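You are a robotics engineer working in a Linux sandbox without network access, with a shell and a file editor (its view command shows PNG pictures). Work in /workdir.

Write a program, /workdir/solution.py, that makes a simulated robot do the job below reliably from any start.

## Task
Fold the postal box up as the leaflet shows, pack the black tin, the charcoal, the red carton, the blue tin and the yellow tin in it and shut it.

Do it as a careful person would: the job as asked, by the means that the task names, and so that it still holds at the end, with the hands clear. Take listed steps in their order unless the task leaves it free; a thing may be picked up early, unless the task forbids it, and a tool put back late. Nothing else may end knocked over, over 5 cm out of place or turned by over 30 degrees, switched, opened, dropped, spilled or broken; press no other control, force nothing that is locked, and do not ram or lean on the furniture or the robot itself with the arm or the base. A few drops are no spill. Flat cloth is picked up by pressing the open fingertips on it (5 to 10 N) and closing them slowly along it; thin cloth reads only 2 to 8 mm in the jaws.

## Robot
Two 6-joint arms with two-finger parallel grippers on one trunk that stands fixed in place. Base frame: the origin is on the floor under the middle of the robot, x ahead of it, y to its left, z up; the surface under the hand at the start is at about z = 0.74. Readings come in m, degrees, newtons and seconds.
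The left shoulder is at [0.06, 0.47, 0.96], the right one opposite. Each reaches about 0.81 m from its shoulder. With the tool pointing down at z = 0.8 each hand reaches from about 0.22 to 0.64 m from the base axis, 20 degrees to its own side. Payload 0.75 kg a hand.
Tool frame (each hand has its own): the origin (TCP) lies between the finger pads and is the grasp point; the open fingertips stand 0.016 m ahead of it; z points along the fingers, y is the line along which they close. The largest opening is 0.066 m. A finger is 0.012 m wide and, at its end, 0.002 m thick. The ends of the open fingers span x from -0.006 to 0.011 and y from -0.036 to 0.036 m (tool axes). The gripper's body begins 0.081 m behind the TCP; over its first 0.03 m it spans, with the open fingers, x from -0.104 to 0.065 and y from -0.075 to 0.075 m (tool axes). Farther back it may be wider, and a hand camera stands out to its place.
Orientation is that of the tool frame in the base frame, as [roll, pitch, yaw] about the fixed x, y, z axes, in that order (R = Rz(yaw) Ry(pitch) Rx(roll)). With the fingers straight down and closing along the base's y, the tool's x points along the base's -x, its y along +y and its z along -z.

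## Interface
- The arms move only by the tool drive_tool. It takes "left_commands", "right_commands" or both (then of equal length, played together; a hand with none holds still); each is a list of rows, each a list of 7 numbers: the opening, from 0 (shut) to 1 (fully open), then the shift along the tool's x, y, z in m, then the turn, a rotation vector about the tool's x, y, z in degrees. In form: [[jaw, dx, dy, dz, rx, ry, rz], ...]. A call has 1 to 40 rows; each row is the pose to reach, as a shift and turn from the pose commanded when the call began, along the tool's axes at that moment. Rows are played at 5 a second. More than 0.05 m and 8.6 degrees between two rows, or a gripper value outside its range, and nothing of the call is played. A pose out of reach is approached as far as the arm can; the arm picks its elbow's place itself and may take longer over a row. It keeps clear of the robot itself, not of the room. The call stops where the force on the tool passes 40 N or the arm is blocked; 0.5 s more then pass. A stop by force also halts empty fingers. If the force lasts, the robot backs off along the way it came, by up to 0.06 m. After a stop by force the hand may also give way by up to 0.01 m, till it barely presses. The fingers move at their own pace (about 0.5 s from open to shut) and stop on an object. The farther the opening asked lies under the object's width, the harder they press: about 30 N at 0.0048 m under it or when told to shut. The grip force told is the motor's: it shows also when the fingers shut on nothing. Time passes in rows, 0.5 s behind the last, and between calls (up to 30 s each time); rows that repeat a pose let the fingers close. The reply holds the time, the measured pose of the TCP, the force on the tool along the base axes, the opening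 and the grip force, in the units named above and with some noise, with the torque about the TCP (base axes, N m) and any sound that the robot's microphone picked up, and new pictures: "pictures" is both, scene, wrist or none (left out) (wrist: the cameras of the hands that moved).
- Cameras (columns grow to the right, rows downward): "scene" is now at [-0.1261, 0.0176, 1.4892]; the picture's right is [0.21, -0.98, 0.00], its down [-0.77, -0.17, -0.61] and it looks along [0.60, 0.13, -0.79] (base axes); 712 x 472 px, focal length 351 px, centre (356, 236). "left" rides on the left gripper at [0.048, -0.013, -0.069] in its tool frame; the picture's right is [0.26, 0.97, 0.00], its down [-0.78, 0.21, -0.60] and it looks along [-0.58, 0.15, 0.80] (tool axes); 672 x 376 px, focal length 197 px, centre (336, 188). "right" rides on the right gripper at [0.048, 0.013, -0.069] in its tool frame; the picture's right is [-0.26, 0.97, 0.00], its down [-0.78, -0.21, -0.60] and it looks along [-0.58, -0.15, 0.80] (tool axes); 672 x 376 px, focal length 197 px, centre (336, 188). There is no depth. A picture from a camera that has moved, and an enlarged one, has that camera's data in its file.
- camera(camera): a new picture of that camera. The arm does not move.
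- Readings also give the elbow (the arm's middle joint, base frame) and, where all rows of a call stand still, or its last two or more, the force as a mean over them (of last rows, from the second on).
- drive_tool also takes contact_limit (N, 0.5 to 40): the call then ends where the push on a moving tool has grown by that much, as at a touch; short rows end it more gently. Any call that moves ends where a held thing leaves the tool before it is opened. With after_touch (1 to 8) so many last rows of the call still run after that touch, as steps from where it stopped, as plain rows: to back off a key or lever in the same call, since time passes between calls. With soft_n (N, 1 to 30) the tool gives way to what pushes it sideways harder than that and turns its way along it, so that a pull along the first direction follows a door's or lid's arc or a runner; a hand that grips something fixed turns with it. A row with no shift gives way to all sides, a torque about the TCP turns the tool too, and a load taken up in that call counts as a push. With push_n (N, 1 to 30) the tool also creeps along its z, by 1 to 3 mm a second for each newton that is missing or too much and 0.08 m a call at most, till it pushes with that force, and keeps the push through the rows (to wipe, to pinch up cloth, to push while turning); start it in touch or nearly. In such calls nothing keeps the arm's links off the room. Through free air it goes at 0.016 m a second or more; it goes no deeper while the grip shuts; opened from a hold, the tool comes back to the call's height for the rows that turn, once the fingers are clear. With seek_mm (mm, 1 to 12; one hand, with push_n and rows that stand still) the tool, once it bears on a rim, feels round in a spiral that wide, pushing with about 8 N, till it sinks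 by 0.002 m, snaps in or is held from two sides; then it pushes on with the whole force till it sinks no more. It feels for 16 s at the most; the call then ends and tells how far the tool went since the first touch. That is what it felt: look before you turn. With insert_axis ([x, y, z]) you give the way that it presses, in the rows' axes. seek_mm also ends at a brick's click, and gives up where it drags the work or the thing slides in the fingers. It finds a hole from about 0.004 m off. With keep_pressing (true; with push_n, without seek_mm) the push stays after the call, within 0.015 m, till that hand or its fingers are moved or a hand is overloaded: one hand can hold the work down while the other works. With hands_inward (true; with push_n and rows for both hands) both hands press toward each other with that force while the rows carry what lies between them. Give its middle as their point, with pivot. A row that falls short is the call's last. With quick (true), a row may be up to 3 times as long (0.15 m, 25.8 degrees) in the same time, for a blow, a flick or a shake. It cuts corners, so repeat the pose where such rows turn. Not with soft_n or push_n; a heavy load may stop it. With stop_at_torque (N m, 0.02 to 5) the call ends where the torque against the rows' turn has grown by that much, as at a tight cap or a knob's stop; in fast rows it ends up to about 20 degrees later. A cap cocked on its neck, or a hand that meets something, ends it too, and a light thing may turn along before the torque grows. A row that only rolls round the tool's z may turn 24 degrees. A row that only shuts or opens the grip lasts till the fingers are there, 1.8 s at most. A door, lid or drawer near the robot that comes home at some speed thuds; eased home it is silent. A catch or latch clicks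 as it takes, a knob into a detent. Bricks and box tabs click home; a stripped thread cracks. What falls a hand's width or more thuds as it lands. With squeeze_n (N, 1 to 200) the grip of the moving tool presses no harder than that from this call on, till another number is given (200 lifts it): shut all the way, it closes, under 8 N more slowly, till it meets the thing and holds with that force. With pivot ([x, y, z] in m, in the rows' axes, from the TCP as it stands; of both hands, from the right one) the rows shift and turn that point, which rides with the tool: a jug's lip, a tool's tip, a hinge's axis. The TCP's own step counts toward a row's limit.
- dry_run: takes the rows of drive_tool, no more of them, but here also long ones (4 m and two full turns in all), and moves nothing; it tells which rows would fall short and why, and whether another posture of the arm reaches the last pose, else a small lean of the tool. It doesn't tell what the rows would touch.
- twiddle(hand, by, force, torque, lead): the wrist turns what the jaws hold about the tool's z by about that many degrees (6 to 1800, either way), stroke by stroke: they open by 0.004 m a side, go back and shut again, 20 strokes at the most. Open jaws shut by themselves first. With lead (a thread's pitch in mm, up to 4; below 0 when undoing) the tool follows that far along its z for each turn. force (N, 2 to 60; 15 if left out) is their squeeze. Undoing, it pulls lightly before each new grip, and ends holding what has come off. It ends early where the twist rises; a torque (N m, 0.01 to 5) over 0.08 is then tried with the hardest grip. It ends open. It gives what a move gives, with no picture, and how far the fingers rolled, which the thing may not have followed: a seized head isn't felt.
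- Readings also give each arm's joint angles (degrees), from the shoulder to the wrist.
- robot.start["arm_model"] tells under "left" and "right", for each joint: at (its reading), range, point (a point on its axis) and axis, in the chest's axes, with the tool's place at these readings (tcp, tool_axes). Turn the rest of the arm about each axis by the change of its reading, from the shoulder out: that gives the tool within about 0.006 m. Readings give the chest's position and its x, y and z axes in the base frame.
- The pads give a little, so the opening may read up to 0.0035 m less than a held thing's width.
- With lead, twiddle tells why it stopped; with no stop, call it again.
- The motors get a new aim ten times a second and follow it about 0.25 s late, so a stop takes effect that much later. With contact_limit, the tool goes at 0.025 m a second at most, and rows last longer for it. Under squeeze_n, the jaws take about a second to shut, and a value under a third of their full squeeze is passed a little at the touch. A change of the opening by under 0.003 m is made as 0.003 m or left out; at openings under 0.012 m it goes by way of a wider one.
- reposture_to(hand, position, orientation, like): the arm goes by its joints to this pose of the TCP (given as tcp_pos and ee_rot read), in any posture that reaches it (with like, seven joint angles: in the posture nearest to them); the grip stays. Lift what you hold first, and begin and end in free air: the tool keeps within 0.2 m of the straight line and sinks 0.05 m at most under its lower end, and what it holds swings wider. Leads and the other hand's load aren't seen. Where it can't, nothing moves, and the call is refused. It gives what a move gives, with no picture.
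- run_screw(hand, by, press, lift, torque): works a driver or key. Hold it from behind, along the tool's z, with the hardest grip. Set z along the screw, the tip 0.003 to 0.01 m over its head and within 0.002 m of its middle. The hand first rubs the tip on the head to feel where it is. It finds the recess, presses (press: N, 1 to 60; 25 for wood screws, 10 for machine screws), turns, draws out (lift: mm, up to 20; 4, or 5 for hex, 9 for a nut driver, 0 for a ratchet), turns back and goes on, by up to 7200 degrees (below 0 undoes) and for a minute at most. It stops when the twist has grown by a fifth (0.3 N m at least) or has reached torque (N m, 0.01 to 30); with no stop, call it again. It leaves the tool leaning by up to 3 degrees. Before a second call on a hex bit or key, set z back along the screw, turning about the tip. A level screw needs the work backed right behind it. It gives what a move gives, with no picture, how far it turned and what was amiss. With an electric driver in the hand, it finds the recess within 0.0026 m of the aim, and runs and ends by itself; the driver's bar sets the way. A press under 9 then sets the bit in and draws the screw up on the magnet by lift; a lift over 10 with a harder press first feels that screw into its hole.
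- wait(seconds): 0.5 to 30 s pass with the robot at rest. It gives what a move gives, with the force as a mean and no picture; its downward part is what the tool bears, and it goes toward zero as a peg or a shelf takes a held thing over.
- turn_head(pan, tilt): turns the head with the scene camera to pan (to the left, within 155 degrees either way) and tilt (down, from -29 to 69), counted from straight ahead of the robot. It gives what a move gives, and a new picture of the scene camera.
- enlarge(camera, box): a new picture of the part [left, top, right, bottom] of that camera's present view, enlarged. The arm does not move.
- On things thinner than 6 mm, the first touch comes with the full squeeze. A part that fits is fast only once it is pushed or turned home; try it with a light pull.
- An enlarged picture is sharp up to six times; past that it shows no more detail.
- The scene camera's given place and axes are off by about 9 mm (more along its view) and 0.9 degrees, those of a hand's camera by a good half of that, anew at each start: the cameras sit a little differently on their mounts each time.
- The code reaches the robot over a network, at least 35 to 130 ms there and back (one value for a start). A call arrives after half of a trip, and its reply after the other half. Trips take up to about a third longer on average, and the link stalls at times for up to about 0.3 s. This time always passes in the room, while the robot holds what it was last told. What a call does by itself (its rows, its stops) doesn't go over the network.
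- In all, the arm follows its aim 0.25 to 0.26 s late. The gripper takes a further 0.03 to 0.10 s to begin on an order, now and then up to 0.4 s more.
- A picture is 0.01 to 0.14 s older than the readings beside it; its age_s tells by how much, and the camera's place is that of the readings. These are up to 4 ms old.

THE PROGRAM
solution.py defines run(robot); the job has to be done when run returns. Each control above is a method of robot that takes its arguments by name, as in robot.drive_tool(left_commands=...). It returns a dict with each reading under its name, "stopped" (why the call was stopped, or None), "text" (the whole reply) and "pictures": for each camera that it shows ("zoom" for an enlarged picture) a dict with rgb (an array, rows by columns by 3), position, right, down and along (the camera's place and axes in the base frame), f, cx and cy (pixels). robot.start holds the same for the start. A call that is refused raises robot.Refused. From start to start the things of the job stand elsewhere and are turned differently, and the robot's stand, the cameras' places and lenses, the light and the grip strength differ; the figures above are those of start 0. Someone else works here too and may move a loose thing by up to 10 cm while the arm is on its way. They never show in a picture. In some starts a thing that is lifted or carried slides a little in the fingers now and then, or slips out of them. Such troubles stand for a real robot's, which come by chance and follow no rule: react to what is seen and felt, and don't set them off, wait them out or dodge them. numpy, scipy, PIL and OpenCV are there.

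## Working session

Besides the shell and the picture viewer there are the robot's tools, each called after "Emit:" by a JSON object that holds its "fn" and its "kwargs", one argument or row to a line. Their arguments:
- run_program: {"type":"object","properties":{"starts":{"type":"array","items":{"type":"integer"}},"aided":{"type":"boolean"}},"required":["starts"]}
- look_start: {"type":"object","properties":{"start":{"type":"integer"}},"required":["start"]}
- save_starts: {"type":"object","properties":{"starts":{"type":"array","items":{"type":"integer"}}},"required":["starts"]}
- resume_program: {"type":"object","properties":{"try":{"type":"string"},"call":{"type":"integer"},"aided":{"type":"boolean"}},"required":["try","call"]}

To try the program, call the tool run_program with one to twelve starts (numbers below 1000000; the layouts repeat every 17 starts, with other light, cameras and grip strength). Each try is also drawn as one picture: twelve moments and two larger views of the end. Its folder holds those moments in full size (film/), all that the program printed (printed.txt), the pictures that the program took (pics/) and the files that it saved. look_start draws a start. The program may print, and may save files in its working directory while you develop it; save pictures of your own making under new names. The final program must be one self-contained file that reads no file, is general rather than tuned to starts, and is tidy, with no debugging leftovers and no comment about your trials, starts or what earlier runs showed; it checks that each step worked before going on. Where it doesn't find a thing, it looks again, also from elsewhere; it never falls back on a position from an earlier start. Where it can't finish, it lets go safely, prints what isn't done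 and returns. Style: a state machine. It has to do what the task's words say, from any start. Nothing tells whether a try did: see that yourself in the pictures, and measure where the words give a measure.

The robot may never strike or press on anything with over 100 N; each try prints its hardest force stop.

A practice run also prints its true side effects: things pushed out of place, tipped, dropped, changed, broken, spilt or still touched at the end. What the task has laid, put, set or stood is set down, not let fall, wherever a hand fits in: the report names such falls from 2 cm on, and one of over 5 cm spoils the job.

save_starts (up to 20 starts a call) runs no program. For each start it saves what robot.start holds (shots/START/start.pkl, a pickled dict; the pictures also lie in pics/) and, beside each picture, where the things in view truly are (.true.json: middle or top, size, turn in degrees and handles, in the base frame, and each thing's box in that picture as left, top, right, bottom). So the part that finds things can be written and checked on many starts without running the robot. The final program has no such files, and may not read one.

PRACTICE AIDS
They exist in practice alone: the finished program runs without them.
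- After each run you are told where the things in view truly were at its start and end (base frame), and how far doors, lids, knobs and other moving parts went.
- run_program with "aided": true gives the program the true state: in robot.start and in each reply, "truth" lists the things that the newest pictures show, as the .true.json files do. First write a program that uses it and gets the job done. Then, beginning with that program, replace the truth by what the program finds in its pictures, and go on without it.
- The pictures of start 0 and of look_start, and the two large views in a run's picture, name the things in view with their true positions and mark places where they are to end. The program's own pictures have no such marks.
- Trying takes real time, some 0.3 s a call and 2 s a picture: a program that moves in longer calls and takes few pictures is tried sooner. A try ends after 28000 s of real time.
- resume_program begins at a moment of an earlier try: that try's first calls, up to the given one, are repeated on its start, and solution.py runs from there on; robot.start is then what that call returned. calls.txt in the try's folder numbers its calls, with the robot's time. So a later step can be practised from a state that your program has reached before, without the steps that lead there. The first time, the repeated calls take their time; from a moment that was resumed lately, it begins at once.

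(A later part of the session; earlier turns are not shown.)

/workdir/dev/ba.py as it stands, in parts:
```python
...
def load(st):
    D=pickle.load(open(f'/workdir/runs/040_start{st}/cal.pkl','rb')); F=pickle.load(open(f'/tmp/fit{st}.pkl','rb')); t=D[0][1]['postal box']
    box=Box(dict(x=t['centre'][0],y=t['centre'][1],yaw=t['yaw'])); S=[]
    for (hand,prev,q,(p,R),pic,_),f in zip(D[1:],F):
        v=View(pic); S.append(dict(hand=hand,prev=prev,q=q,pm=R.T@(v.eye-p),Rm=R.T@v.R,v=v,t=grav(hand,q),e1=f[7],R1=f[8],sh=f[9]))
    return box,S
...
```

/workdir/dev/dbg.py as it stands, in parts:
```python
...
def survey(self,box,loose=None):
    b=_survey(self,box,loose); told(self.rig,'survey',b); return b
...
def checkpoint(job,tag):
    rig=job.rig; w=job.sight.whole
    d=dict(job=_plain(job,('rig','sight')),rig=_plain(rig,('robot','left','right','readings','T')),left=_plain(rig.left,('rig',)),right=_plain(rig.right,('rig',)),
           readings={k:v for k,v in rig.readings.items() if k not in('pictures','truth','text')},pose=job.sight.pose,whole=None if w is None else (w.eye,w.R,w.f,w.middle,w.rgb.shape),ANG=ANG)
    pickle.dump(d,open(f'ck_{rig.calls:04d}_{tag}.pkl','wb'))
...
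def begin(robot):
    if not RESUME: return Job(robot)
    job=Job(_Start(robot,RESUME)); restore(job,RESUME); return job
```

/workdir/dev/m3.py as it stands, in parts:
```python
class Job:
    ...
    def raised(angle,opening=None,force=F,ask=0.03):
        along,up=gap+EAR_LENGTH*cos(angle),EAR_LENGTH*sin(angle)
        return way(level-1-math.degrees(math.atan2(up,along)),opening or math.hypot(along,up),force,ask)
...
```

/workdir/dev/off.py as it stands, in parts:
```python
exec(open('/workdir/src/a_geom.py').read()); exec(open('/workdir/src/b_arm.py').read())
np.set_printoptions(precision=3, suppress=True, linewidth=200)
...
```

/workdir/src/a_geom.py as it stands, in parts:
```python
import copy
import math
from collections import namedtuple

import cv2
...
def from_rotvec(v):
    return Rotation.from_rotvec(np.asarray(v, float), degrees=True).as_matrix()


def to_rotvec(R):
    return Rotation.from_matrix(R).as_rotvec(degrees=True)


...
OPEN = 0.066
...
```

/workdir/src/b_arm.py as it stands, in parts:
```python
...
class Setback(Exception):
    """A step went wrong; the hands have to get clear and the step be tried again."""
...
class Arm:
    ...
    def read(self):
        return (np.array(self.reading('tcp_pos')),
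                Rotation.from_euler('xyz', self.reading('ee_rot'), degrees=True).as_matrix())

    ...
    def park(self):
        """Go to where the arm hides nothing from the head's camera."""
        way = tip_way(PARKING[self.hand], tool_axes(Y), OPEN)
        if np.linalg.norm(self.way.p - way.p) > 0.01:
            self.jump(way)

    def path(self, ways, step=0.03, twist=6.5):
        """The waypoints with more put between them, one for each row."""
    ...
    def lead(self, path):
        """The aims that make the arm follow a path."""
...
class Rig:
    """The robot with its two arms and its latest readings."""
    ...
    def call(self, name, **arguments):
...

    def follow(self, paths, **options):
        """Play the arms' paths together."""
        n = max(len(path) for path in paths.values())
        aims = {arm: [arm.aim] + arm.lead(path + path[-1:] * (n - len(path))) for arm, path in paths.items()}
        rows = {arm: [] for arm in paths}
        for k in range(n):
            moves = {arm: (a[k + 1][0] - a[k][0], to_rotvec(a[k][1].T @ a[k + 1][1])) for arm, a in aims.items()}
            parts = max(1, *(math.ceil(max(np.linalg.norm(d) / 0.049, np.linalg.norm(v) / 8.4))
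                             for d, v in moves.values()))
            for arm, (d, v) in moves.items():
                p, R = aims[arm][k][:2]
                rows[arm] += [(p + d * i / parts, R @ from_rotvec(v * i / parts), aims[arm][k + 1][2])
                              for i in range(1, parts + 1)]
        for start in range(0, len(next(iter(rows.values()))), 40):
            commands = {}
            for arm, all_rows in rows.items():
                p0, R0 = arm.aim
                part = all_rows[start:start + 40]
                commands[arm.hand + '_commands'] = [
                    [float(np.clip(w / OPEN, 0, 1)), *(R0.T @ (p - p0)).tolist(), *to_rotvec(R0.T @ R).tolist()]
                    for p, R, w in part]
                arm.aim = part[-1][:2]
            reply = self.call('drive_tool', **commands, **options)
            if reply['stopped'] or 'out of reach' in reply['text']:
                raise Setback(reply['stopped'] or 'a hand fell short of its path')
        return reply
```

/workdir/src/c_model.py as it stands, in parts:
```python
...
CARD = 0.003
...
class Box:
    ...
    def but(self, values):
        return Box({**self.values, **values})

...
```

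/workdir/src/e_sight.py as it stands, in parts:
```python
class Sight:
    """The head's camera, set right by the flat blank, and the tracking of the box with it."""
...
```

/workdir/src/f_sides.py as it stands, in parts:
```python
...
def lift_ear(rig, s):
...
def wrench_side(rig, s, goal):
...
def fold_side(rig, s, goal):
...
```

```bash
cd /workdir; cat src/e_sight.py src/f_sides.py dev/dbg.py dev/mk.py dev/m1.py dev/m2.py
```

```text
class Sight:
    """The head's camera, set right by the flat blank, and the tracking of the box with it."""

    def __init__(self, rig):
        self.rig, self.pose, self.whole = rig, (None, None), None

    def turn_to(self, pan, tilt):
        self.pose = None, None
        self.whole = View(self.rig.call('turn_head', pan=pan, tilt=tilt)['pictures']['scene'])

    def wide(self):
        return View(self.rig.call('camera', camera='scene')['pictures']['scene'], *self.pose)

    def close_up(self, points, margin):
        """An enlarged view that holds these points."""
        whole = self.whole if self.pose[0] is None else self.whole.seen_from(*self.pose)
        uv = whole.project(points)
        size = np.array(whole.rgb.shape[1::-1])
        half = size * min(0.5, ((np.ptp(uv, axis=0) / 2 + margin) / size).max())
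        middle = np.clip((uv.min(axis=0) + uv.max(axis=0)) / 2, half, size - half)
        reply = self.rig.call('enlarge', camera='scene', box=[int(v) for v in (*(middle - half), *(middle + half))])
        return View(reply['pictures']['zoom'], *self.pose)

    def view_of(self, box, margin=14):
        return self.close_up(np.vstack([box.place(name, panel.outline) for name, panel in PANELS.items()]), margin)

    def read_box(self, view, box, loose):
        """Fit the box to a view; loose gives the range of each crease that may have turned."""
        lying = {'x': 0.02, 'y': 0.02, 'yaw': 5}
        box, _ = fit_box([view], box, lying, (20, 14, 9, 6, 4, 3))
        for name, (low, high) in loose.items():
            box = best_angle([view], box, name, np.arange(low, high + 1, 1.5), [name])
        folded = [name for name in PANELS if name in loose or abs(box[name]) > 3]
        return fit_box([view], box, {**lying, **dict.fromkeys(folded, 2)}, (5, 4, 3, 2, 2))[0]

    def survey(self, box, loose=None):
        """Find the box again, starting from how it is expected to be."""
        view = self.view_of(box)
        found = self.read_box(view, box, loose or {})
        if view.agreement(found) < 0.6:
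            moved = find_box(self.wide(), box, box['yaw'] + np.arange(-60, 61, 4))
            if moved is not None:
                view = self.view_of(moved)
                found = self.read_box(view, moved, loose or {})
        if view.agreement(found) < 0.45:
            raise Setback('lost sight of the box')
        self.rig.box = found
        return found

    def set_by(self, view, box):
        view = fit_camera(view, box, (30, 22, 16, 12, 8, 5, 3, 2, 2, 2))
        self.pose, self.rig.box = (view.eye, view.R), box

    def find_blank(self):
        flat = Box({'x': 0.4, 'y': -0.15, 'yaw': 0})
        for pan, tilt in ((-8, 55), (-30, 50), (15, 50)):
            self.turn_to(pan, tilt)
            box = find_box(self.whole, flat, range(0, 360, 4))
            if box is not None:
                view = self.view_of(box)
                box, _ = fit_box([view], box, {'x': 0.02, 'y': 0.02, 'yaw': 5}, (20, 14, 10, 8))
                self.set_by(view, box)
                return self.survey(box)
        raise Setback('found no flat box')

    def calibration_ways(self, arm, box, count):
        """Varied poses from which the hand's camera looks at the blank."""
        picture = self.rig.call('camera', camera=arm.hand)['pictures'][arm.hand]
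        gaze = arm.read()[1].T @ picture['along']
        dice, ways = np.random.default_rng(0), []
        span, aim = ((-0.15, 0.2), box(0, 0.03)) if arm.hand == 'right' else ((-0.36, 0.05), box(0, -0.08))
        for _ in range(20000):
            spot = box(*dice.uniform((-0.14, span[0], 0.06), (0.14, span[1], 0.13)))
            heading, side = (turn(Z, a) @ X for a in dice.uniform(0, 360, 2))
            way = tip_way(spot, turn(side, dice.uniform(0, 45)) @ tool_axes(heading), OPEN)
            ray = way.R @ gaze
            if (ray[2] < -0.6 and np.linalg.norm(spot - ray * (spot[2] + 0.06 - TABLE) / ray[2] - aim) < 0.14
                    and self.rig.room(way.p + HAND_POINTS @ way.R.T).min() > 0.03 and arm.strain([way], np.eye(3)) < -4):
                ways.append(way)
                if len(ways) == count:
                    break
        return sorted(ways, key=lambda way: arm.joints_for(way, None, np.eye(3))[5])

    def calibrate(self, arm, count):
        """Learn from the flat blank how far an arm is from its readings. The right arm also sets the head's camera."""
        box, shots, first = self.rig.box, [], arm is self.rig.right
        for way in self.calibration_ways(arm, box, count):
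            arm.jump(way, flip=np.eye(3))
            self.rig.call('wait', seconds=0.5)
            picture = self.rig.call('camera', camera=arm.hand)['pictures'][arm.hand]
            shots.append((arm.joints, picture))
        arm.park()
        view = self.view_of(box)
        if len(shots) < 6 or np.linalg.norm(self.read_box(view, box, {}).centre - box.centre) > 0.002:
            raise Setback('the box was moved while the arm was being measured')
        errors, box, agreements = fit_arm(arm, shots, box, first)
        if np.median(agreements) < 0.6:
            raise Setback(f'the {arm.hand} hand\'s pictures do not agree')
        arm.errors = errors
        if first:
            self.set_by(view, box)


# ---------------------------------------------------------------- the sides
# A flat side offers no hold. One finger pins it beside its back ear while the other bows that ear up;
# the raised ear is a handle to bend the side up a little; then the side can be pinched and folded over.

EAR_LENGTH = 0.0546
PIN_FORCE = 22


def slide(box, goal):
    """The box at small steps on its way to another place."""
    change = {'x': goal['x'] - box['x'], 'y': goal['y'] - box['y'], 'yaw': wrap(goal['yaw'] - box['yaw'])}
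    size = max(math.hypot(change['x'], change['y']) / 0.01, abs(change['yaw']) / 3, 1)
    return [box.but({name: box[name] + t * d for name, d in change.items()}) for t in steps(0, 1, 1 / size)]


def ear_lift_way(box, s, pitch, lean, opening=OPEN, force=0, ask=None, pin=None):
    """The front finger on the side next to its back ear, the other one beyond that ear's end."""
    pin = box(s * 0.123, EAR_Y + EAR_LENGTH - 0.0615, CARD) if pin is None else pin
    return tip_way(pin, tool_axes(-box.y, lean, pitch), opening, 1, -force * Z, ask)


def ear_lift_ways(box, s, pitch):
    return [shifted(ear_lift_way(box, s, pitch, -5), 0.04 * Z), ear_lift_way(box, s, pitch, 5, force=PIN_FORCE),
            shifted(ear_lift_way(box, s, pitch, -49, 0.056, PIN_FORCE), -0.01 * box.y)]


def lift_ear(rig, s):
    arm, box = rig.right, rig.box
    pitch = arm.first_that_fits(lambda a: ear_lift_ways(box, s, a), EAR_LIFT_PITCHES)
    top, *rest = ear_lift_ways(box, s, pitch)
    arm.jump(top, rest, camera=box.x)
    arm.move(top, shifted(ear_lift_way(box, s, pitch, -4), 0.008 * Z), step=0.015)
    pin = arm.land(1)
    show(arm, 'landed %s' % ((pin - box(s * 0.123, EAR_Y + EAR_LENGTH - 0.0615, CARD)) @ box.R * 1000).round(1))
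    level = math.degrees(math.asin((CARD + 0.0009) / OPEN))

    def way(lean, opening=OPEN, force=PIN_FORCE, ask=None):
        return ear_lift_way(box, s, pitch, lean, opening, force, ask, pin)

    arm.move(way(-3, force=8), way(-1, force=14), way(1, force=20), way(level), way(level))
    show(arm, 'level %s' % ((arm.tip(-1) - pin) @ box.R * 1000).round(1))
    arm.move(*[way(level, w, ask=0.03) for w in (0.064, 0.063, 0.062, 0.062, 0.062, 0.062)], squeeze_n=13)
    show(arm, 'closed')
    gap = arm.opening + 0.0015 - EAR_LENGTH
    if not 0.003 < gap < 0.012:
        raise Setback('the finger missed the end of the ear')

    def raised(angle, opening=None, force=PIN_FORCE, ask=0.03):
        along, up = gap + EAR_LENGTH * cos(angle), EAR_LENGTH * sin(angle)
        return way(level - 1 - math.degrees(math.atan2(up, along)), opening or math.hypot(along, up), force, ask)

    arm.move(*[raised(a) for a in steps(0, 24, 3)])
    arm.move(*[raised(a) for a in steps(24, 58, 4)], *[raised(58)] * 22, squeeze_n=9)
    show(arm, 'up')
    arm.move(raised(58, force=10), *[shifted(raised(58, w, 0, OPEN), 0.004 * Z) for w in (0.062, OPEN, OPEN)])
    arm.move(*[shifted(raised(a, OPEN, 0, OPEN), h * Z) for a, h in
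               ((45, 0.004), (30, 0.005), (20, 0.008), (12, 0.014), (6, 0.025), (0, 0.06))], squeeze_n=200)


EAR_LIFT_PITCHES = 0, -8, -14, -20, -26
WRENCH_PITCHES = 0, 10, 20, 30
PINCH_POSES = [(lean, pitch) for lean in (25, 20) for pitch in (0, 10, 20, 30, 40)]
FOLD_PITCHES = 0, 10, 20, -10, 30


def wrench_way(box, s, pitch, angle, ask=0.01):
    """The raised back ear held by its two edges, and turned with the side about the side's crease."""
    ear, inward = box['ear', s, BACK], -s * box.x
    height = max(0.0075, CARD / 2 + 0.033 * sin(ear) - 0.010)
    grip = np.array([s * 0.1198, EAR_Y + 0.033 * cos(ear) - 0.008 * np.tan(np.radians(pitch)), height])
    hinge = box(s * HALF_X, grip[1], CARD / 2)
    fold = turn(np.cross(Z, inward), angle)
    return tip_way(hinge + fold @ (box(*grip) - hinge), tool_axes(inward, -angle, s * pitch), 0.043, ask=ask)


def wrench_ways(box, s, pitch):
    return [shifted(wrench_way(box, s, pitch, box['side', s], OPEN), 0.06 * Z),
            wrench_way(box, s, pitch, box['side', s]), wrench_way(box, s, pitch, 58)]


def wrench_side(rig, s, goal):
    arm, box = rig.right, rig.box
    pitch = arm.first_that_fits(lambda a: wrench_ways(box, s, a)[:2] + wrench_ways(goal, s, a), WRENCH_PITCHES)
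    start = box['side', s]
    top, low, _ = wrench_ways(box, s, pitch)
    arm.jump(top, [low] + wrench_ways(goal, s, pitch))
    arm.move(top, wrench_way(box, s, pitch, start, OPEN), step=0.02)
    arm.grip(0.01, 6)
    show(arm, 'ear gripped')
    if not 0.036 < arm.opening < 0.046:
        raise Setback('the fingers missed the ear')
    arm.move(*[wrench_way(b, s, pitch, start) for b in slide(box, goal)])
    arm.move(*[wrench_way(goal, s, pitch, a) for a in steps(start, 60, 4)], *[wrench_way(goal, s, pitch, 60)] * 30)
    show(arm, 'wrenched')
    arm.move(*[wrench_way(goal, s, pitch, a) for a in steps(60, 33, 6)])
    arm.grip(0.054)
    arm.shift(-0.07 * arm.way.R[:, 2])


def wall_way(box, s, angle, pitch, y=0.03, height=0.016, opening=0.0):
    """The side between the fingers while it stands at this angle."""
    inward = -s * box.x
    fold = turn(np.cross(Z, inward), angle - 90)
    return tip_way(box(s * HALF_X, y, CARD / 2) + fold @ Z * height, fold @ tool_axes(inward, 0, s * pitch), opening)


def pinch_ways(box, s, lean, pitch):
    """The outer finger goes in under the leaning side; then the jaws close while they rise with its rim."""
    inward, start = -s * box.x, box['side', s]
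    R = tool_axes(inward, lean, s * pitch)
    down = unit(R[:, 2] - box.y * (R[:, 2] @ box.y))

    def rim(angle):
        return box(s * (HALF_X + WALL * cos(angle) + CARD / 2 * sin(angle)), 0.03, CARD / 2 + WALL * sin(angle))

    depth = min(0.031, (rim(start)[2] - TABLE - 0.004) / cos(lean))
    ways = [tip_way(rim(start) + down * d - inward * c, R, 0.045, -1)
            for d, c in ((-0.03, 0.012), (0, 0.009), (depth, 0.006))]
    for angle in (start, *steps(start, 90 - lean, 5)):
        gap = depth * np.tan(np.radians(max(0, 90 - lean - angle))) + CARD
        ways.append(tip_way(rim(angle) + down * depth - inward * 0.002 * gap / 0.02, R, gap, -1, ask=gap - CARD))
    return ways


def overfold_ways(box, s, pitch):
    return [wall_way(box, s, a, pitch) for a in (90, 116, 142)]


def fold_side(rig, s, goal):
    arm, box = rig.right, rig.box
    lean, pitch = arm.first_that_fits(lambda a: pinch_ways(box, s, *a) + overfold_ways(box, s, a[1]), PINCH_POSES)
    ways = pinch_ways(box, s, lean, pitch)
    arm.jump(ways[0], ways[1:] + overfold_ways(box, s, pitch) + [wall_way(goal, s, 86, pitch)], camera=box.y)
    arm.move(*ways[:3], ways[3], ways[3], step=0.015)
    arm.move(*[w for way in ways[4:] for w in (way, way)])
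    show(arm, 'pinching')
    arm.grip(0, 4)
    show(arm, 'pinched')
    if arm.opening < 0.0008:
        raise Setback('the fingers missed the side')
    height = (arm.tip() - box(s * HALF_X, 0.03, CARD / 2)) @ (Z * cos(lean) + s * box.x * sin(lean))
    print('height', height)
    arm.move(wall_way(box, s, 90, pitch, height=height), twist=4)
    arm.move(*[wall_way(box, s, a, pitch, height=height) for a in steps(90, 143, 2.5)])
    rig.call('wait', seconds=7)
    show(arm, 'held')
    arm.move(*[wall_way(box, s, a, pitch, height=height) for a in steps(143, 86, 6)])
    arm.move(*[wall_way(b, s, 86, pitch, height=height) for b in slide(box, goal)])
    arm.grip(0.02)
    arm.shift(0.07 * Z)
import pickle,base64,zlib
np.set_printoptions(precision=4, suppress=True, linewidth=200)
ANG={}
def short(n):
    return n if isinstance(n,str) else n[0]+('N' if n[1]>0 else 'F')+('' if len(n)<3 else 'b' if n[2]>0 else 'f')
TN={'front wall':'front','wall top':'top','inner wall':'inner','back wall':'back','lid':'lid','lid flap':'flap'}
for _s,_w in ((1,'right'),(-1,'left')):
    TN.update({f'{_w} side':('side',_s),f'{_w} front ear':('ear',_s,-1),f'{_w} back ear':('ear',_s,1),f'{_w} lid wing':('wing',_s)})
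def _note(self,name,reply):
    self.calls=getattr(self,'calls',0)+1
    for l in reply['text'].split('\n'):
        if l and not l.startswith(('clock','left_','right_','chest','head pan','left joints allow','right joints allow','stops so far','taken')) and 'of its own' not in l: print('   TEXT',l[:200])
    if 'truth' in reply and reply.get('pictures'):
        T=reply['truth']; T=T['things'] if isinstance(T,dict) else T; self.T={t['name']:t for t in T}
Rig.note=_note
def told(rig,tag,est=None):
    out=[]; T=getattr(rig,'T',{})
    if 'postal box' in T:
        t=T['postal box']; out.append(f"true {t['centre'][:2]} {t['yaw']:.0f}"+(f" TILT {t['tilt']} z {t['centre'][2]}" if t['tilt'] else ''))
    if est is not None: out.append(f"est {est.centre[:2].round(3)} {wrap(est['yaw']):.1f}")
    now={TN[n[11:]]:t['now'] for n,t in T.items() if n[11:] in TN and 'now' in t}
    for n in PANELS:
        changed=n in now and abs(now[n]-ANG.get(n,0))>0.9; e=est[n] if est is not None else None
        if changed: ANG[n]=now[n]
        if changed or (e is not None and abs(e-ANG.get(('e',n),0))>1.5): out.append(f"{short(n)}={now.get(n,'?')}"+(f"/{e:.0f}" if e is not None else '')); ANG['e',n]=e if e is not None else ANG.get(('e',n),0)
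    print(f"[{rig.calls}] {tag} t={rig.readings['clock']}",', '.join(out))
_survey=Sight.survey
def survey(self,box,loose=None):
    b=_survey(self,box,loose); told(self.rig,'survey',b); return b
Sight.survey=survey
def peek(job,tag): job.sight.view_of(job.rig.box); told(job.rig,tag)
def show(arm,tag=''):
    h=arm.here; print('  ',tag,arm.hand[0],'err',np.round((h.p-arm.way.p)*1000,1),np.round(to_rotvec(h.R@arm.way.R.T),1),'F',arm.reading('contact_force'),'w',arm.opening,arm.reading('gripper_force'))
def _plain(o,skip): return {k:(('BOX',v.values) if isinstance(v,Box) else ('WAY',tuple(v)) if isinstance(v,Way) else v) for k,v in o.__dict__.items() if k not in skip}
def _fill(o,d):
    for k,v in d.items(): setattr(o,k,Box(v[1]) if type(v) is tuple and len(v)==2 and isinstance(v[0],str) and v[0]=='BOX' else Way(*v[1]) if type(v) is tuple and len(v)==2 and isinstance(v[0],str) and v[0]=='WAY' else v)
def checkpoint(job,tag):
    rig=job.rig; w=job.sight.whole
    d=dict(job=_plain(job,('rig','sight')),rig=_plain(rig,('robot','left','right','readings','T')),left=_plain(rig.left,('rig',)),right=_plain(rig.right,('rig',)),
           readings={k:v for k,v in rig.readings.items() if k not in('pictures','truth','text')},pose=job.sight.pose,whole=None if w is None else (w.eye,w.R,w.f,w.middle,w.rgb.shape),ANG=ANG)
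    pickle.dump(d,open(f'ck_{rig.calls:04d}_{tag}.pkl','wb'))
def restore(job,blob):
    d=pickle.loads(zlib.decompress(base64.b64decode(blob))); rig=job.rig
    _fill(job,d['job']); _fill(rig,d['rig']); _fill(rig.left,d['left']); _fill(rig.right,d['right']); rig.readings=d['readings']; job.sight.pose=d['pose']; ANG.update(d['ANG'])
    w=job.sight.whole=View.__new__(View); w.eye,w.R,w.f,w.middle,shape=d['whole']; w.rgb=np.zeros(shape,np.float32)
class _Start:
    def __init__(s,robot,blob): s.r=robot; s.start=pickle.loads(zlib.decompress(base64.b64decode(blob)))['readings']
    def __getattr__(s,k): return getattr(s.r,k)
def begin(robot):
    if not RESUME: return Job(robot)
    job=Job(_Start(robot,RESUME)); restore(job,RESUME); return job
#!/usr/bin/env python3
"""mk.py main.py [try checkpoint-substring]: dev build into solution.py"""
import sys,glob,base64,zlib,py_compile
src=''.join(open(f).read() for f in sorted(glob.glob('/workdir/src/*.py')) if not f.endswith('z_run.py'))
blob=''
if len(sys.argv)>2:
    f=sorted(glob.glob(f'/workdir/runs/{sys.argv[2]}*/ck_*{sys.argv[3]}*.pkl'))[int(sys.argv[4]) if len(sys.argv)>4 else -1]
    blob=base64.b64encode(zlib.compress(open(f,'rb').read())).decode(); print('resume',f.split('/')[-2],'call',int(f.split('ck_')[1][:4]),f.split('/')[-1])
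open('/workdir/solution.py','w').write(src+'\n'+open('/workdir/dev/dbg.py').read()+f'RESUME={blob!r}\n'+open('/workdir/'+sys.argv[1]).read())
py_compile.compile('/workdir/solution.py',doraise=True)
class Job:
    def __init__(self,robot): self.rig=Rig(robot); self.sight=Sight(self.rig)
def run(robot):
    job=begin(robot); rig,sight=job.rig,job.sight
    rig.left.park(); rig.right.park(); sight.find_blank()
    import time; t0=time.time()
    sight.calibrate(rig.right,14); print(rig.right.errors.round(3),time.time()-t0); sight.survey(rig.box)
    sight.calibrate(rig.left,12); print(rig.left.errors.round(3),time.time()-t0); sight.survey(rig.box); sight.wide()
    checkpoint(job,'cal')
class Job:
    def __init__(self,robot): self.rig=Rig(robot); self.sight=Sight(self.rig)
def look(job,tag,exp={},loose={}):
    job.rig.right.park(); job.sight.survey(job.rig.box.but(exp),loose); checkpoint(job,tag)
def P(x,y,yaw): return {'x':x,'y':y,'yaw':yaw}
def side(job,s,g1,g2):
    rig=job.rig
    lift_ear(rig,s); look(job,'lift',{('ear',s,1):28},{('ear',s,1):(0,60)})
    wrench_side(rig,s,rig.box.but(g1)); look(job,'wrench',{('side',s):33,**g1},{('side',s):(0,60),('ear',s,1):(0,60)})
    fold_side(rig,s,rig.box.but(g2)); look(job,'fold',{('side',s):83,**g2},{('side',s):(10,110),('ear',s,1):(-5,60)})
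def run(robot):
    job=begin(robot); rig,sight=job.rig,job.sight; rig.far_limit=0.63
    side(job,1,P(0.44,-0.175,180),P(0.385,-0.175,163))
    side(job,-1,P(0.375,-0.175,163),P(0.41,-0.15,180))
```

View /workdir/start0/pics/000_scene.png

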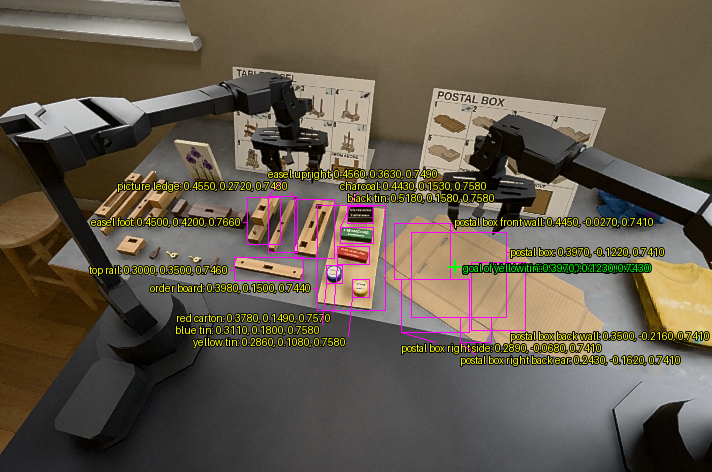

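```bash
cd /workdir; python3 - <<'E'
s=open('src/f_sides.py').read()
s=s.replace("def lift_ear(rig, s):","def lift_ear(rig, s, dip=-0.0004):")
s=s.replace("(CARD + 0.0009) / OPEN","(CARD + dip) / OPEN")
s=s.replace("squeeze_n=13)","squeeze_n=9)")
s=s.replace("*[raised(58)] * 22, squeeze_n=9)","*[raised(58)] * 22)")
open('src/f_sides.py','w').write(s)
E
cat dev/m3.py; dev/mk.py dev/m2.py 041_start3 cal
```

```text
class Job:
    def __init__(self,robot): self.rig=Rig(robot); self.sight=Sight(self.rig)
def trial(job,s,dip,sq,F,pitch=0):
    rig=job.rig; arm,box=rig.right,rig.box
    arm.move(shifted(ear_lift_way(box,s,pitch,-4),0.008*Z),step=0.015,squeeze_n=200)
    pin=arm.land(1); level=math.degrees(math.asin((CARD+dip)/OPEN))
    way=lambda lean,opening=OPEN,force=F,ask=None: ear_lift_way(box,s,pitch,lean,opening,force,ask,pin)
    arm.move(way(-3,force=8),way(-1,force=14),way(1,force=F),way(level),way(level))
    d0=(arm.tip(1)-arm.tip(-1))[2]*1000; f0=arm.reading('contact_force')[2]
    arm.move(*[way(level,w,ask=0.03) for w in (0.064,0.063,0.062,0.062,0.062,0.062)],squeeze_n=sq)
    w0=arm.opening; f1=arm.reading('contact_force')[2]; A=((arm.tip(1)-pin)@box.R*1000).round(1); gap=max(0.003,w0+0.0015-EAR_LENGTH)
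    def raised(angle,opening=None,force=F,ask=0.03):
        along,up=gap+EAR_LENGTH*cos(angle),EAR_LENGTH*sin(angle)
        return way(level-1-math.degrees(math.atan2(up,along)),opening or math.hypot(along,up),force,ask)
    e=None
    if w0>0.05:
        arm.move(*[raised(a) for a in steps(0,13,3)]); job.sight.close_up(box(s*0.12,0.1)[None],40); e=rig.T['postal box %s back ear'%('right' if s>0 else 'left')]['now']
    w1=arm.opening
    print(f'dip {dip*1000:.1f} sq {sq} F {F}: d {d0:.1f} Fz {f0:.0f}/{f1:.0f} w {w0*1000:.1f} A {A} -> w {w1*1000:.1f} ear {e}')
    arm.move(raised(3,force=8),shifted(raised(0,OPEN,0,OPEN),0.004*Z),shifted(raised(0,OPEN,0,OPEN),0.03*Z))
    rig.box=job.sight.read_box(job.sight.view_of(box),box,{})
def run(robot):
    job=begin(robot); rig,sight=job.rig,job.sight; rig.far_limit=0.63
    top,*rest=ear_lift_ways(rig.box,1,0); rig.right.jump(top,rest,camera=rig.box.x)
    for sq,F in ((13,22),(9,22),(7,18)):
        for dip in (0.9,0.4,-0.1,-0.6,-1.1): trial(job,1,dip/1000,sq,F)
resume 041_start3 call 92 ck_0092_cal.pkl
```

Emit:
{"fn": "resume_program", "kwargs": {
  "try": "041_start3",
  "call": 92,
  "aided": true
}}

```text
start 3: the program crashed; ended at 140 s after 27 calls; force stops 0; side effects: none; picture: runs/045_start3/film.png
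truly, at the start (base frame, m): postal box middle [0.441, -0.193, 0.742], turned -150.0 degrees; black tin middle [0.546, 0.134, 0.758], turned -84.0 degrees; postal box inside top [0.442, -0.195, 0.743], turned -150.0 degrees; charcoal middle [0.471, 0.135, 0.758], turned -91.0 degrees; red carton middle [0.406, 0.135, 0.757], turned -98.0 degrees; blue tin middle [0.342, 0.172, 0.758], turned -91.0 degrees; yellow tin middle [0.311, 0.103, 0.758], turned -91.0 degrees; postal box right front ear middle [0.283, -0.162, 0.742], turned to -0.0 degrees (shut 90.0, open 0.0); postal box front wall middle [0.387, -0.102, 0.742], turned to -0.0 degrees (shut 90.0, open 0.0); postal box wall top middle [0.373, -0.079, 0.742], turned to 0.0 degrees (shut 90.0, open 0.0); postal box inner wall middle [0.36, -0.055, 0.742], turned to 0.0 degrees (shut 90.0, open 0.0); order board middle [0.426, 0.135, 0.744], turned -91.0 degrees; postal box right side middle [0.337, -0.255, 0.742], turned to -0.0 degrees (shut 90.0, open 0.0); postal box left front ear middle [0.49, -0.04, 0.742], turned to -0.0 degrees (shut 90.0, open 0.0); top rail middle [0.35, 0.35, 0.746], turned -90.0 degrees; picture ledge middle [0.505, 0.272, 0.748], turned 0.0 degrees
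truly, at the end (base frame, m): postal box middle [0.448, -0.174, 0.741], turned 179.0 degrees; black tin middle [0.546, 0.134, 0.758], turned -84.0 degrees; postal box inside top [0.448, -0.176, 0.743], turned 179.0 degrees; charcoal middle [0.471, 0.135, 0.758], turned -91.0 degrees; red carton middle [0.406, 0.135, 0.757], turned -98.0 degrees; blue tin middle [0.342, 0.172, 0.758], turned -91.0 degrees; yellow tin middle [0.311, 0.103, 0.758], turned -91.0 degrees; postal box right side middle [0.331, -0.172, 0.755], turned to 33.0 degrees (shut 90.0, open 0.0); postal box right back ear middle [0.337, -0.274, 0.765], turned to 27.9 degrees (shut 90.0, open 0.0); postal box right front ear middle [0.333, -0.065, 0.755], turned to -0.0 degrees (shut 90.0, open 0.0); postal box back wall middle [0.446, -0.28, 0.741], turned to 0.0 degrees (shut 90.0, open 0.0); postal box right lid wing middle [0.334, -0.381, 0.742], turned to 0.0 degrees (shut 90.0, open 0.0); postal box front wall middle [0.45, -0.068, 0.742], turned to 0.1 degrees (shut 90.0, open 0.0); postal box wall top middle [0.45, -0.041, 0.742], turned to -0.0 degrees (shut 90.0, open 0.0); postal box lid middle [0.445, -0.38, 0.741], turned to 0.0 degrees (shut 90.0, open 0.0); ledge peg middle [0.333, 0.49, 0.747], turned -90.0 degrees
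truly, parts that move: postal box right front ear turns from 90 (shut) to 0 (open) degrees: -0 at the start, -0 to -0 on the way, -0 at the end; postal box front wall turns from 90 (shut) to 0 (open) degrees: -0 at the start, -0 to 0.1 on the way, 0.1 at the end; postal box wall top turns from 90 (shut) to 0 (open) degrees: 0 at the start, 0 to 0 on the way, -0 at the end; postal box inner wall turns from 90 (shut) to 0 (open) degrees: 0 at the start, 0 to 0 on the way, 0 at the end; postal box right side turns from 90 (shut) to 0 (open) degrees: -0 at the start, -1 to 60.5 on the way, 33 at the end; postal box left front ear turns from 90 (shut) to 0 (open) degrees: -0 at the start, -0 to -0 on the way, -0 at the end; postal box right back ear turns from 90 (shut) to 0 (open) degrees: 0 at the start, 0 to 55.3 on the way, 27.9 at the end; postal box right lid wing turns from 90 (shut) to 0 (open) degrees: 0 at the start, 0 to 0 on the way, 0 at the end
   landed [-1.2  0.1 -3.6] r err [0. 0. 0.] [0. 0. 0.] F [-2.9, -1.6, 16.0] w 0.0659 0.1
   level [ 0.1 65.9 -2.3] r err [-0.2 -0.1  0.2] [-0.2 -0.2  0.1] F [-5.3, -0.4, 22.1] w 0.0659 0.2
   closed r err [-0.5  0.4  0. ] [-0.1  0.1  0.1] F [-1.4, -0.4, 25.5] w 0.0605 9.8
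   up r err [-1.  -2.6  0.3] [ 0.4  0.3 -1.2] F [0.9, -7.3, 26.0] w 0.0544 7.4
[105] survey t=109.9 true [0.44, -0.188] -150, est [ 0.438 -0.189] -149.4, earNb=?/28
   ear gripped r err [-1.2  0.5 -0.1] [ 0.1  0.2 -0.4] F [7.1, 2.4, -6.6] w 0.0414 32.8
   wrenched r err [ 0.5  0.3 -0.2] [0.2 0.  0.1] F [-8.0, -1.8, 4.9] w 0.0414 33.3
[116] survey t=133.7 true [0.444, -0.174] 179, est [ 0.442 -0.175] 179.7, sideN=?/30, earNb=?/30
   TEXT stopped in row 4 (right hand): the held thing left the tool; the commanded pose is now the measured one
Traceback (most recent call last):
  File "solution.py", line 1086, in run
    side(job,1,P(0.44,-0.175,180),P(0.385,-0.175,163))
    ~~~~^^^^^^^^^^^^^^^^^^^^^^^^^^^^^^^^^^^^^^^^^^^^^^
  File "solution.py", line 1083, in side
    fold_side(rig,s,rig.box.but(g2)); look(job,'fold',{('side',s):83,**g2},{('side',s):(10,110),('ear',s,1):(-5,60)})
    ~~~~~~~~~^^^^^^^^^^^^^^^^^^^^^^^
  File "solution.py", line 1005, in fold_side
    arm.move(*[w for way in ways[4:] for w in (way, way)])
    ~~~~~~~~^^^^^^^^^^^^^^^^^^^^^^^^^^^^^^^^^^^^^^^^^^^^^^
  File "solution.py", line 342, in move
    return self.rig.follow({self: self.path(ways, step, twist)}, **options)
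           ~~~~~~~~~~~~~~~^^^^^^^^^^^^^^^^^^^^^^^^^^^^^^^^^^^^^^^^^^^^^^^^^
  File "solution.py", line 416, in follow
    raise Setback(reply['stopped'] or 'a hand fell short of its path')
<run_path>.Setback: stopped in row 4 (right hand): the held thing left the tool; the commanded pose is now the measured one
```

```bash
cd /workdir; tail -8 runs/045_start3/calls.txt | cut -c1-600; ls runs/045_start3 runs/045_start3/film runs/045_start3/pics | head -50
```

```text
112 129.6 s drive_tool
113 130.8 s drive_tool
114 132.0 s drive_tool
115 133.7 s reposture_to
116 133.8 s enlarge
117 136.3 s reposture_to
118 138.8 s drive_tool
119 140.4 s drive_tool
runs/045_start3:
calls.txt
ck_0105_lift.pkl
ck_0116_wrench.pkl
film
film.png
pics
printed.txt
solution.py

runs/045_start3/film:
00_84s.png
01_84s.png
02_90s.png
03_90s.png
04_97s.png
05_104s.png
06_110s.png
07_118s.png
08_126s.png
09_126s.png
10_134s.png
11_140s.png

runs/045_start3/pics:
108_scene.json
108_scene.png
125_zoom.json
125_zoom.png
139_zoom.json
139_zoom.png
```

View /workdir/runs/045_start3/film.png

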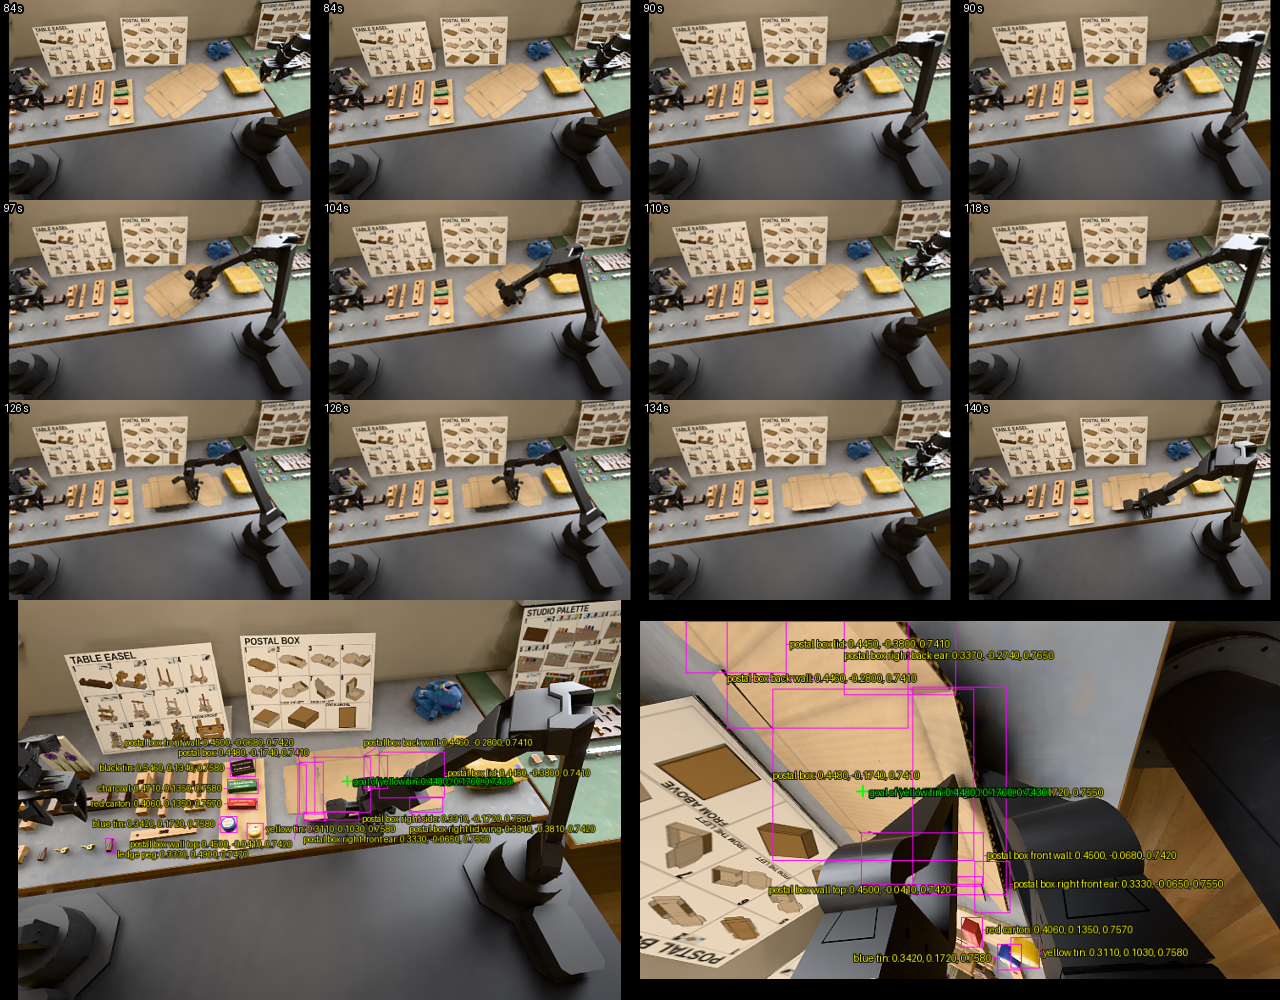

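```bash
cd /workdir; python3 - <<'E'
s=open('src/b_arm.py').read()
a=s.index("    def follow(self, paths")
s=s[:a]+'''    def rows_for(self, paths):
        """The arms' aims for their paths, equal in number and no farther apart than rows may be."""
        n = max(len(path) for path in paths.values())
        aims = {arm: [arm.aim] + arm.lead(path + path[-1:] * (n - len(path))) for arm, path in paths.items()}
        rows = {arm: [] for arm in paths}
        for k in range(n):
            moves = {arm: (a[k + 1][0] - a[k][0], to_rotvec(a[k][1].T @ a[k + 1][1])) for arm, a in aims.items()}
            parts = max(1, *(math.ceil(max(np.linalg.norm(d) / 0.049, np.linalg.norm(v) / 8.4))
                             for d, v in moves.values()))
            for arm, (d, v) in moves.items():
                p, R = aims[arm][k][:2]
                rows[arm] += [(p + d * i / parts, R @ from_rotvec(v * i / parts), aims[arm][k + 1][2])
                              for i in range(1, parts + 1)]
        return rows

    def follow(self, paths, carrying=False, **options):
        """Play the arms' paths together. Card that comes and goes between the fingers does not end them."""
        rows, reply = self.rows_for(paths), None
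        while any(rows.values()):
            commands = {}
            for arm, ahead in rows.items():
                p0, R0 = arm.aim
                commands[arm.hand + '_commands'] = [
                    [float(np.clip(w / OPEN, 0, 1)), *(R0.T @ (p - p0)).tolist(), *to_rotvec(R0.T @ R).tolist()]
                    for p, R, w in ahead[:40]]
            reply = self.call('drive_tool', **commands, **options)
            stop, played = reply['stopped'] or '', 40
            if stop and (carrying or 'left the tool' not in stop) or 'out of reach' in reply['text']:
                raise Setback(stop or 'a hand fell short of its path')
            for arm, ahead in rows.items():
                arm.aim = arm.read() if stop else ahead[:40][-1][:2]
            if stop:
                played = max(1, int(re.search(r'row (\\d+)', stop)[1]) - 1)
            rows = {arm: ahead[played:] for arm, ahead in rows.items()}
        return reply

'''
open('src/b_arm.py','w').write(s)
s=open('src/a_geom.py').read()
s=s.replace("import math\n","import math\nimport re\n")
open('src/a_geom.py','w').write(s)
E
cat > dev/m2.py <<'E'
class Job:
    def __init__(self,robot): self.rig=Rig(robot); self.sight=Sight(self.rig); self.n=0
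def look(job,tag,exp={},loose={}):
    job.rig.right.park(); job.sight.survey(job.rig.box.but(exp),loose); job.n+=1; checkpoint(job,tag)
def P(x,y,yaw): return {'x':x,'y':y,'yaw':yaw}
def side(job,s,g1,g2):
    rig=job.rig
    if rig.box['side',s]<20 and rig.box['ear',s,1]<20: lift_ear(rig,s); look(job,'lift',{('ear',s,1):28},{('ear',s,1):(0,60)})
    if rig.box['side',s]<20: wrench_side(rig,s,rig.box.but(g1)); look(job,'wrench',{('side',s):33,**g1},{('side',s):(0,60),('ear',s,1):(0,60)})
    if rig.box['side',s]<70: fold_side(rig,s,rig.box.but(g2)); look(job,'fold',{('side',s):83,**g2},{('side',s):(10,110),('ear',s,1):(-5,60)})
def run(robot):
    job=begin(robot); rig,sight=job.rig,job.sight; rig.far_limit=0.63
    side(job,1,P(0.44,-0.175,180),P(0.385,-0.175,163))
    side(job,-1,P(0.375,-0.175,163),P(0.41,-0.15,180))
E
dev/mk.py dev/m2.py 045_start3 wrench
```

```text
resume 045_start3 call 116 ck_0116_wrench.pkl
```

Emit:
{"fn": "resume_program", "kwargs": {
  "try": "045_start3",
  "call": 116,
  "aided": true
}}

```text
start 3: the program crashed; ended at 224 s after 42 calls; force stops 0; side effects: none; picture: runs/046_start3/film.png
truly, at the start (base frame, m): postal box middle [0.441, -0.193, 0.742], turned -150.0 degrees; black tin middle [0.546, 0.134, 0.758], turned -84.0 degrees; postal box inside top [0.442, -0.195, 0.743], turned -150.0 degrees; charcoal middle [0.471, 0.135, 0.758], turned -91.0 degrees; red carton middle [0.406, 0.135, 0.757], turned -98.0 degrees; blue tin middle [0.342, 0.172, 0.758], turned -91.0 degrees; yellow tin middle [0.311, 0.103, 0.758], turned -91.0 degrees; postal box right front ear middle [0.283, -0.162, 0.742], turned to -0.0 degrees (shut 90.0, open 0.0); postal box front wall middle [0.387, -0.102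, 0.742], turned to -0.0 degrees (shut 90.0, open 0.0); postal box wall top middle [0.373, -0.079, 0.742], turned to 0.0 degrees (shut 90.0, open 0.0); postal box inner wall middle [0.36, -0.055, 0.742], turned to 0.0 degrees (shut 90.0, open 0.0); order board middle [0.426, 0.135, 0.744], turned -91.0 degrees; postal box right side middle [0.337, -0.255, 0.742], turned to -0.0 degrees (shut 90.0, open 0.0); postal box left front ear middle [0.49, -0.04, 0.742], turned to -0.0 degrees (shut 90.0, open 0.0); top rail middle [0.35, 0.35, 0.746], turned -90.0 degrees; picture ledge middle [0.505, 0.272, 0.748], turned 0.0 degrees
truly, at the end (base frame, m): postal box middle [0.376, -0.175, 0.742], turned 163.0 degrees; black tin middle [0.546, 0.134, 0.758], turned -84.0 degrees; postal box inside top [0.376, -0.177, 0.743], turned 163.0 degrees; charcoal middle [0.471, 0.135, 0.758], turned -91.0 degrees; red carton middle [0.406, 0.135, 0.757], turned -98.0 degrees; blue tin middle [0.342, 0.172, 0.758], turned -91.0 degrees; yellow tin middle [0.311, 0.103, 0.758], turned -91.0 degrees; postal box left side middle [0.489, -0.211, 0.752], turned to 26.1 degrees (shut 90.0, open 0.0); postal box left back ear middle [0.453, -0.306, 0.764], turned to 29.9 degrees (shut 90.0, open 0.0); postal box back wall middle [0.345, -0.276, 0.742], turned to -0.0 degrees (shut 90.0, open 0.0); postal box left front ear middle [0.521, -0.108, 0.753], turned to 1.0 degrees (shut 90.0, open 0.0); postal box front wall middle [0.408, -0.074, 0.742], turned to 0.3 degrees (shut 90.0, open 0.0); postal box left lid wing middle [0.419, -0.408, 0.742], turned to 0.6 degrees (shut 90.0, open 0.0); postal box wall top middle [0.416, -0.048, 0.742], turned to 0.9 degrees (shut 90.0, open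 0.0); postal box lid middle [0.315, -0.372, 0.741], turned to 0.0 degrees (shut 90.0, open 0.0); postal box right side middle [0.281, -0.146, 0.765], turned to 81.7 degrees (shut 90.0, open 0.0)
truly, parts that move: postal box right front ear turns from 90 (shut) to 0 (open) degrees: -0 at the start, -7 to -0 on the way, -0.9 at the end; postal box front wall turns from 90 (shut) to 0 (open) degrees: -0 at the start, -0 to 0.9 on the way, 0.3 at the end; postal box wall top turns from 90 (shut) to 0 (open) degrees: 0 at the start, 0 to 1 on the way, 0.9 at the end; postal box inner wall turns from 90 (shut) to 0 (open) degrees: 0 at the start, 0 to 0.1 on the way, 0.1 at the end; postal box right side turns from 90 (shut) to 0 (open) degrees: -0 at the start, -1 to 139.5 on the way, 81.7 at the end; postal box left front ear turns from 90 (shut) to 0 (open) degrees: -0 at the start, -0 to 1.1 on the way, 1 at the end; postal box right back ear turns from 90 (shut) to 0 (open) degrees: 0 at the start, -8.2 to 55.3 on the way, 2.4 at the end; postal box right lid wing turns from 90 (shut) to 0 (open) degrees: 0 at the start, 0 to 0 on the way, 0 at the end
   TEXT stopped in row 4 (right hand): the held thing left the tool; the commanded pose is now the measured one
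   pinching r err [0.7 3.2 6.5] [ 0.7 -0.4 -0.1] F [-2.6, -1.3, -5.0] w 0.0018 33.1
   pinched r err [1.2 3.  5.7] [ 0.7 -0.5 -0. ] F [-2.4, -1.6, 8.0] w 0.0018 32.8
height 0.029157501573295774
   held r err [3.1 2.9 6. ] [ 0.9 -0.7  0.1] F [-9.0, -3.4, 3.7] w 0.0018 33.0
[130] survey t=168.2 true [0.386, -0.174] 163, est [ 0.386 -0.175] 162.8, sideN=?/85, earNb=?/5
   landed [-0.6 -0.3 -2.7] r err [0. 0. 0.] [0. 0. 0.] F [-9.1, -3.7, 13.5] w 0.0652 0.0
   level [ 1.2 66.3 -2.3] r err [-1.  -0.   0.2] [-0.2  0.  -0.4] F [13.5, 6.3, 9.3] w 0.0659 0.9
   closed r err [-1.6 -1.2  0.1] [ 0.   0.1 -0.3] F [-6.0, -2.9, 23.1] w 0.0608 7.5
   up r err [-1.9 -2.6 -0.3] [ 1.1  1.  -1.5] F [-6.5, -11.7, 26.6] w 0.0562 6.2
[143] survey t=194.0 true [0.384, -0.173] 164, est [ 0.383 -0.174] 164.2, earFb=?/28
   ear gripped r err [0.8 0.2 0.1] [-0.2 -0.3 -0. ] F [9.0, 3.8, 0.1] w 0.0414 32.7
   wrenched r err [ 0.7  0.7 -0.1] [ 0.4 -0.3 -0.1] F [3.6, 0.8, 5.1] w 0.0414 33.3
[154] survey t=216.2 true [0.375, -0.175] 163, est [ 0.374 -0.176] 163.0, sideF=?/51, earFb=?/-0
   pinching r err [ 0.8  0.5 -0.6] [ 0.  -0.3  0. ] F [15.0, 6.7, -4.7] w 0.0 25.7
   pinched r err [-1.3 -0.3  0.6] [-0.   0.3  0. ] F [8.8, 4.1, -3.9] w 0.0 25.8
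Traceback (most recent call last):
  File "solution.py", line 1096, in run
    side(job,-1,P(0.375,-0.175,163),P(0.41,-0.15,180))
    ~~~~^^^^^^^^^^^^^^^^^^^^^^^^^^^^^^^^^^^^^^^^^^^^^^
  File "solution.py", line 1092, in side
    if rig.box['side',s]<70: fold_side(rig,s,rig.box.but(g2)); look(job,'fold',{('side',s):83,**g2},{('side',s):(10,110),('ear',s,1):(-5,60)})
                             ~~~~~~~~~^^^^^^^^^^^^^^^^^^^^^^^
  File "solution.py", line 1019, in fold_side
    raise Setback('the fingers missed the side')
<run_path>.Setback: the fingers missed the side
```

```bash
cd /workdir; ls runs/046_start3/pics; python3 - <<'E'
import json,glob
f=sorted(glob.glob('runs/046_start3/pics/*.json'))
for x in f[-2:]: print(x, open(x).read()[:600])
E
python3 -c "
import json
d=json.load(open('/workdir/shots/3/pics/'+[f for f in __import__('os').listdir('/workdir/shots/3/pics') if 'scene' in f and 'true' in f][0]))
d=d['things'] if isinstance(d,dict) else d
print([t['name'] for t in d])"
```

```text
140_zoom.json
140_zoom.png
157_zoom.json
157_zoom.png
173_zoom.json
173_zoom.png
185_zoom.json
185_zoom.png
runs/046_start3/pics/173_zoom.json {"position": [-0.1282, -0.0111, 1.4853], "right": [-0.139, -0.9903, 0.0], "down": [-0.8104, 0.1137, -0.5747], "along": [0.5691, -0.0799, -0.8184], "f": 1060.0, "cx": 175.1, "cy": 220.0, "age_s": 0.047}
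runs/046_start3/pics/185_zoom.json {"position": [-0.1282, -0.0111, 1.4853], "right": [-0.1389, -0.9903, 0.0], "down": [-0.8104, 0.1137, -0.5747], "along": [0.5691, -0.0798, -0.8184], "f": 1051.9, "cx": 172.1, "cy": 217.2, "age_s": 0.025}
['postal box', 'black tin', 'postal box inside', 'charcoal', 'red carton', 'blue tin', 'yellow tin', 'postal box right front ear', 'postal box front wall', 'postal box wall top', 'postal box inner wall', 'order board', 'postal box right side', 'postal box left front ear', 'top rail', 'picture ledge']
```

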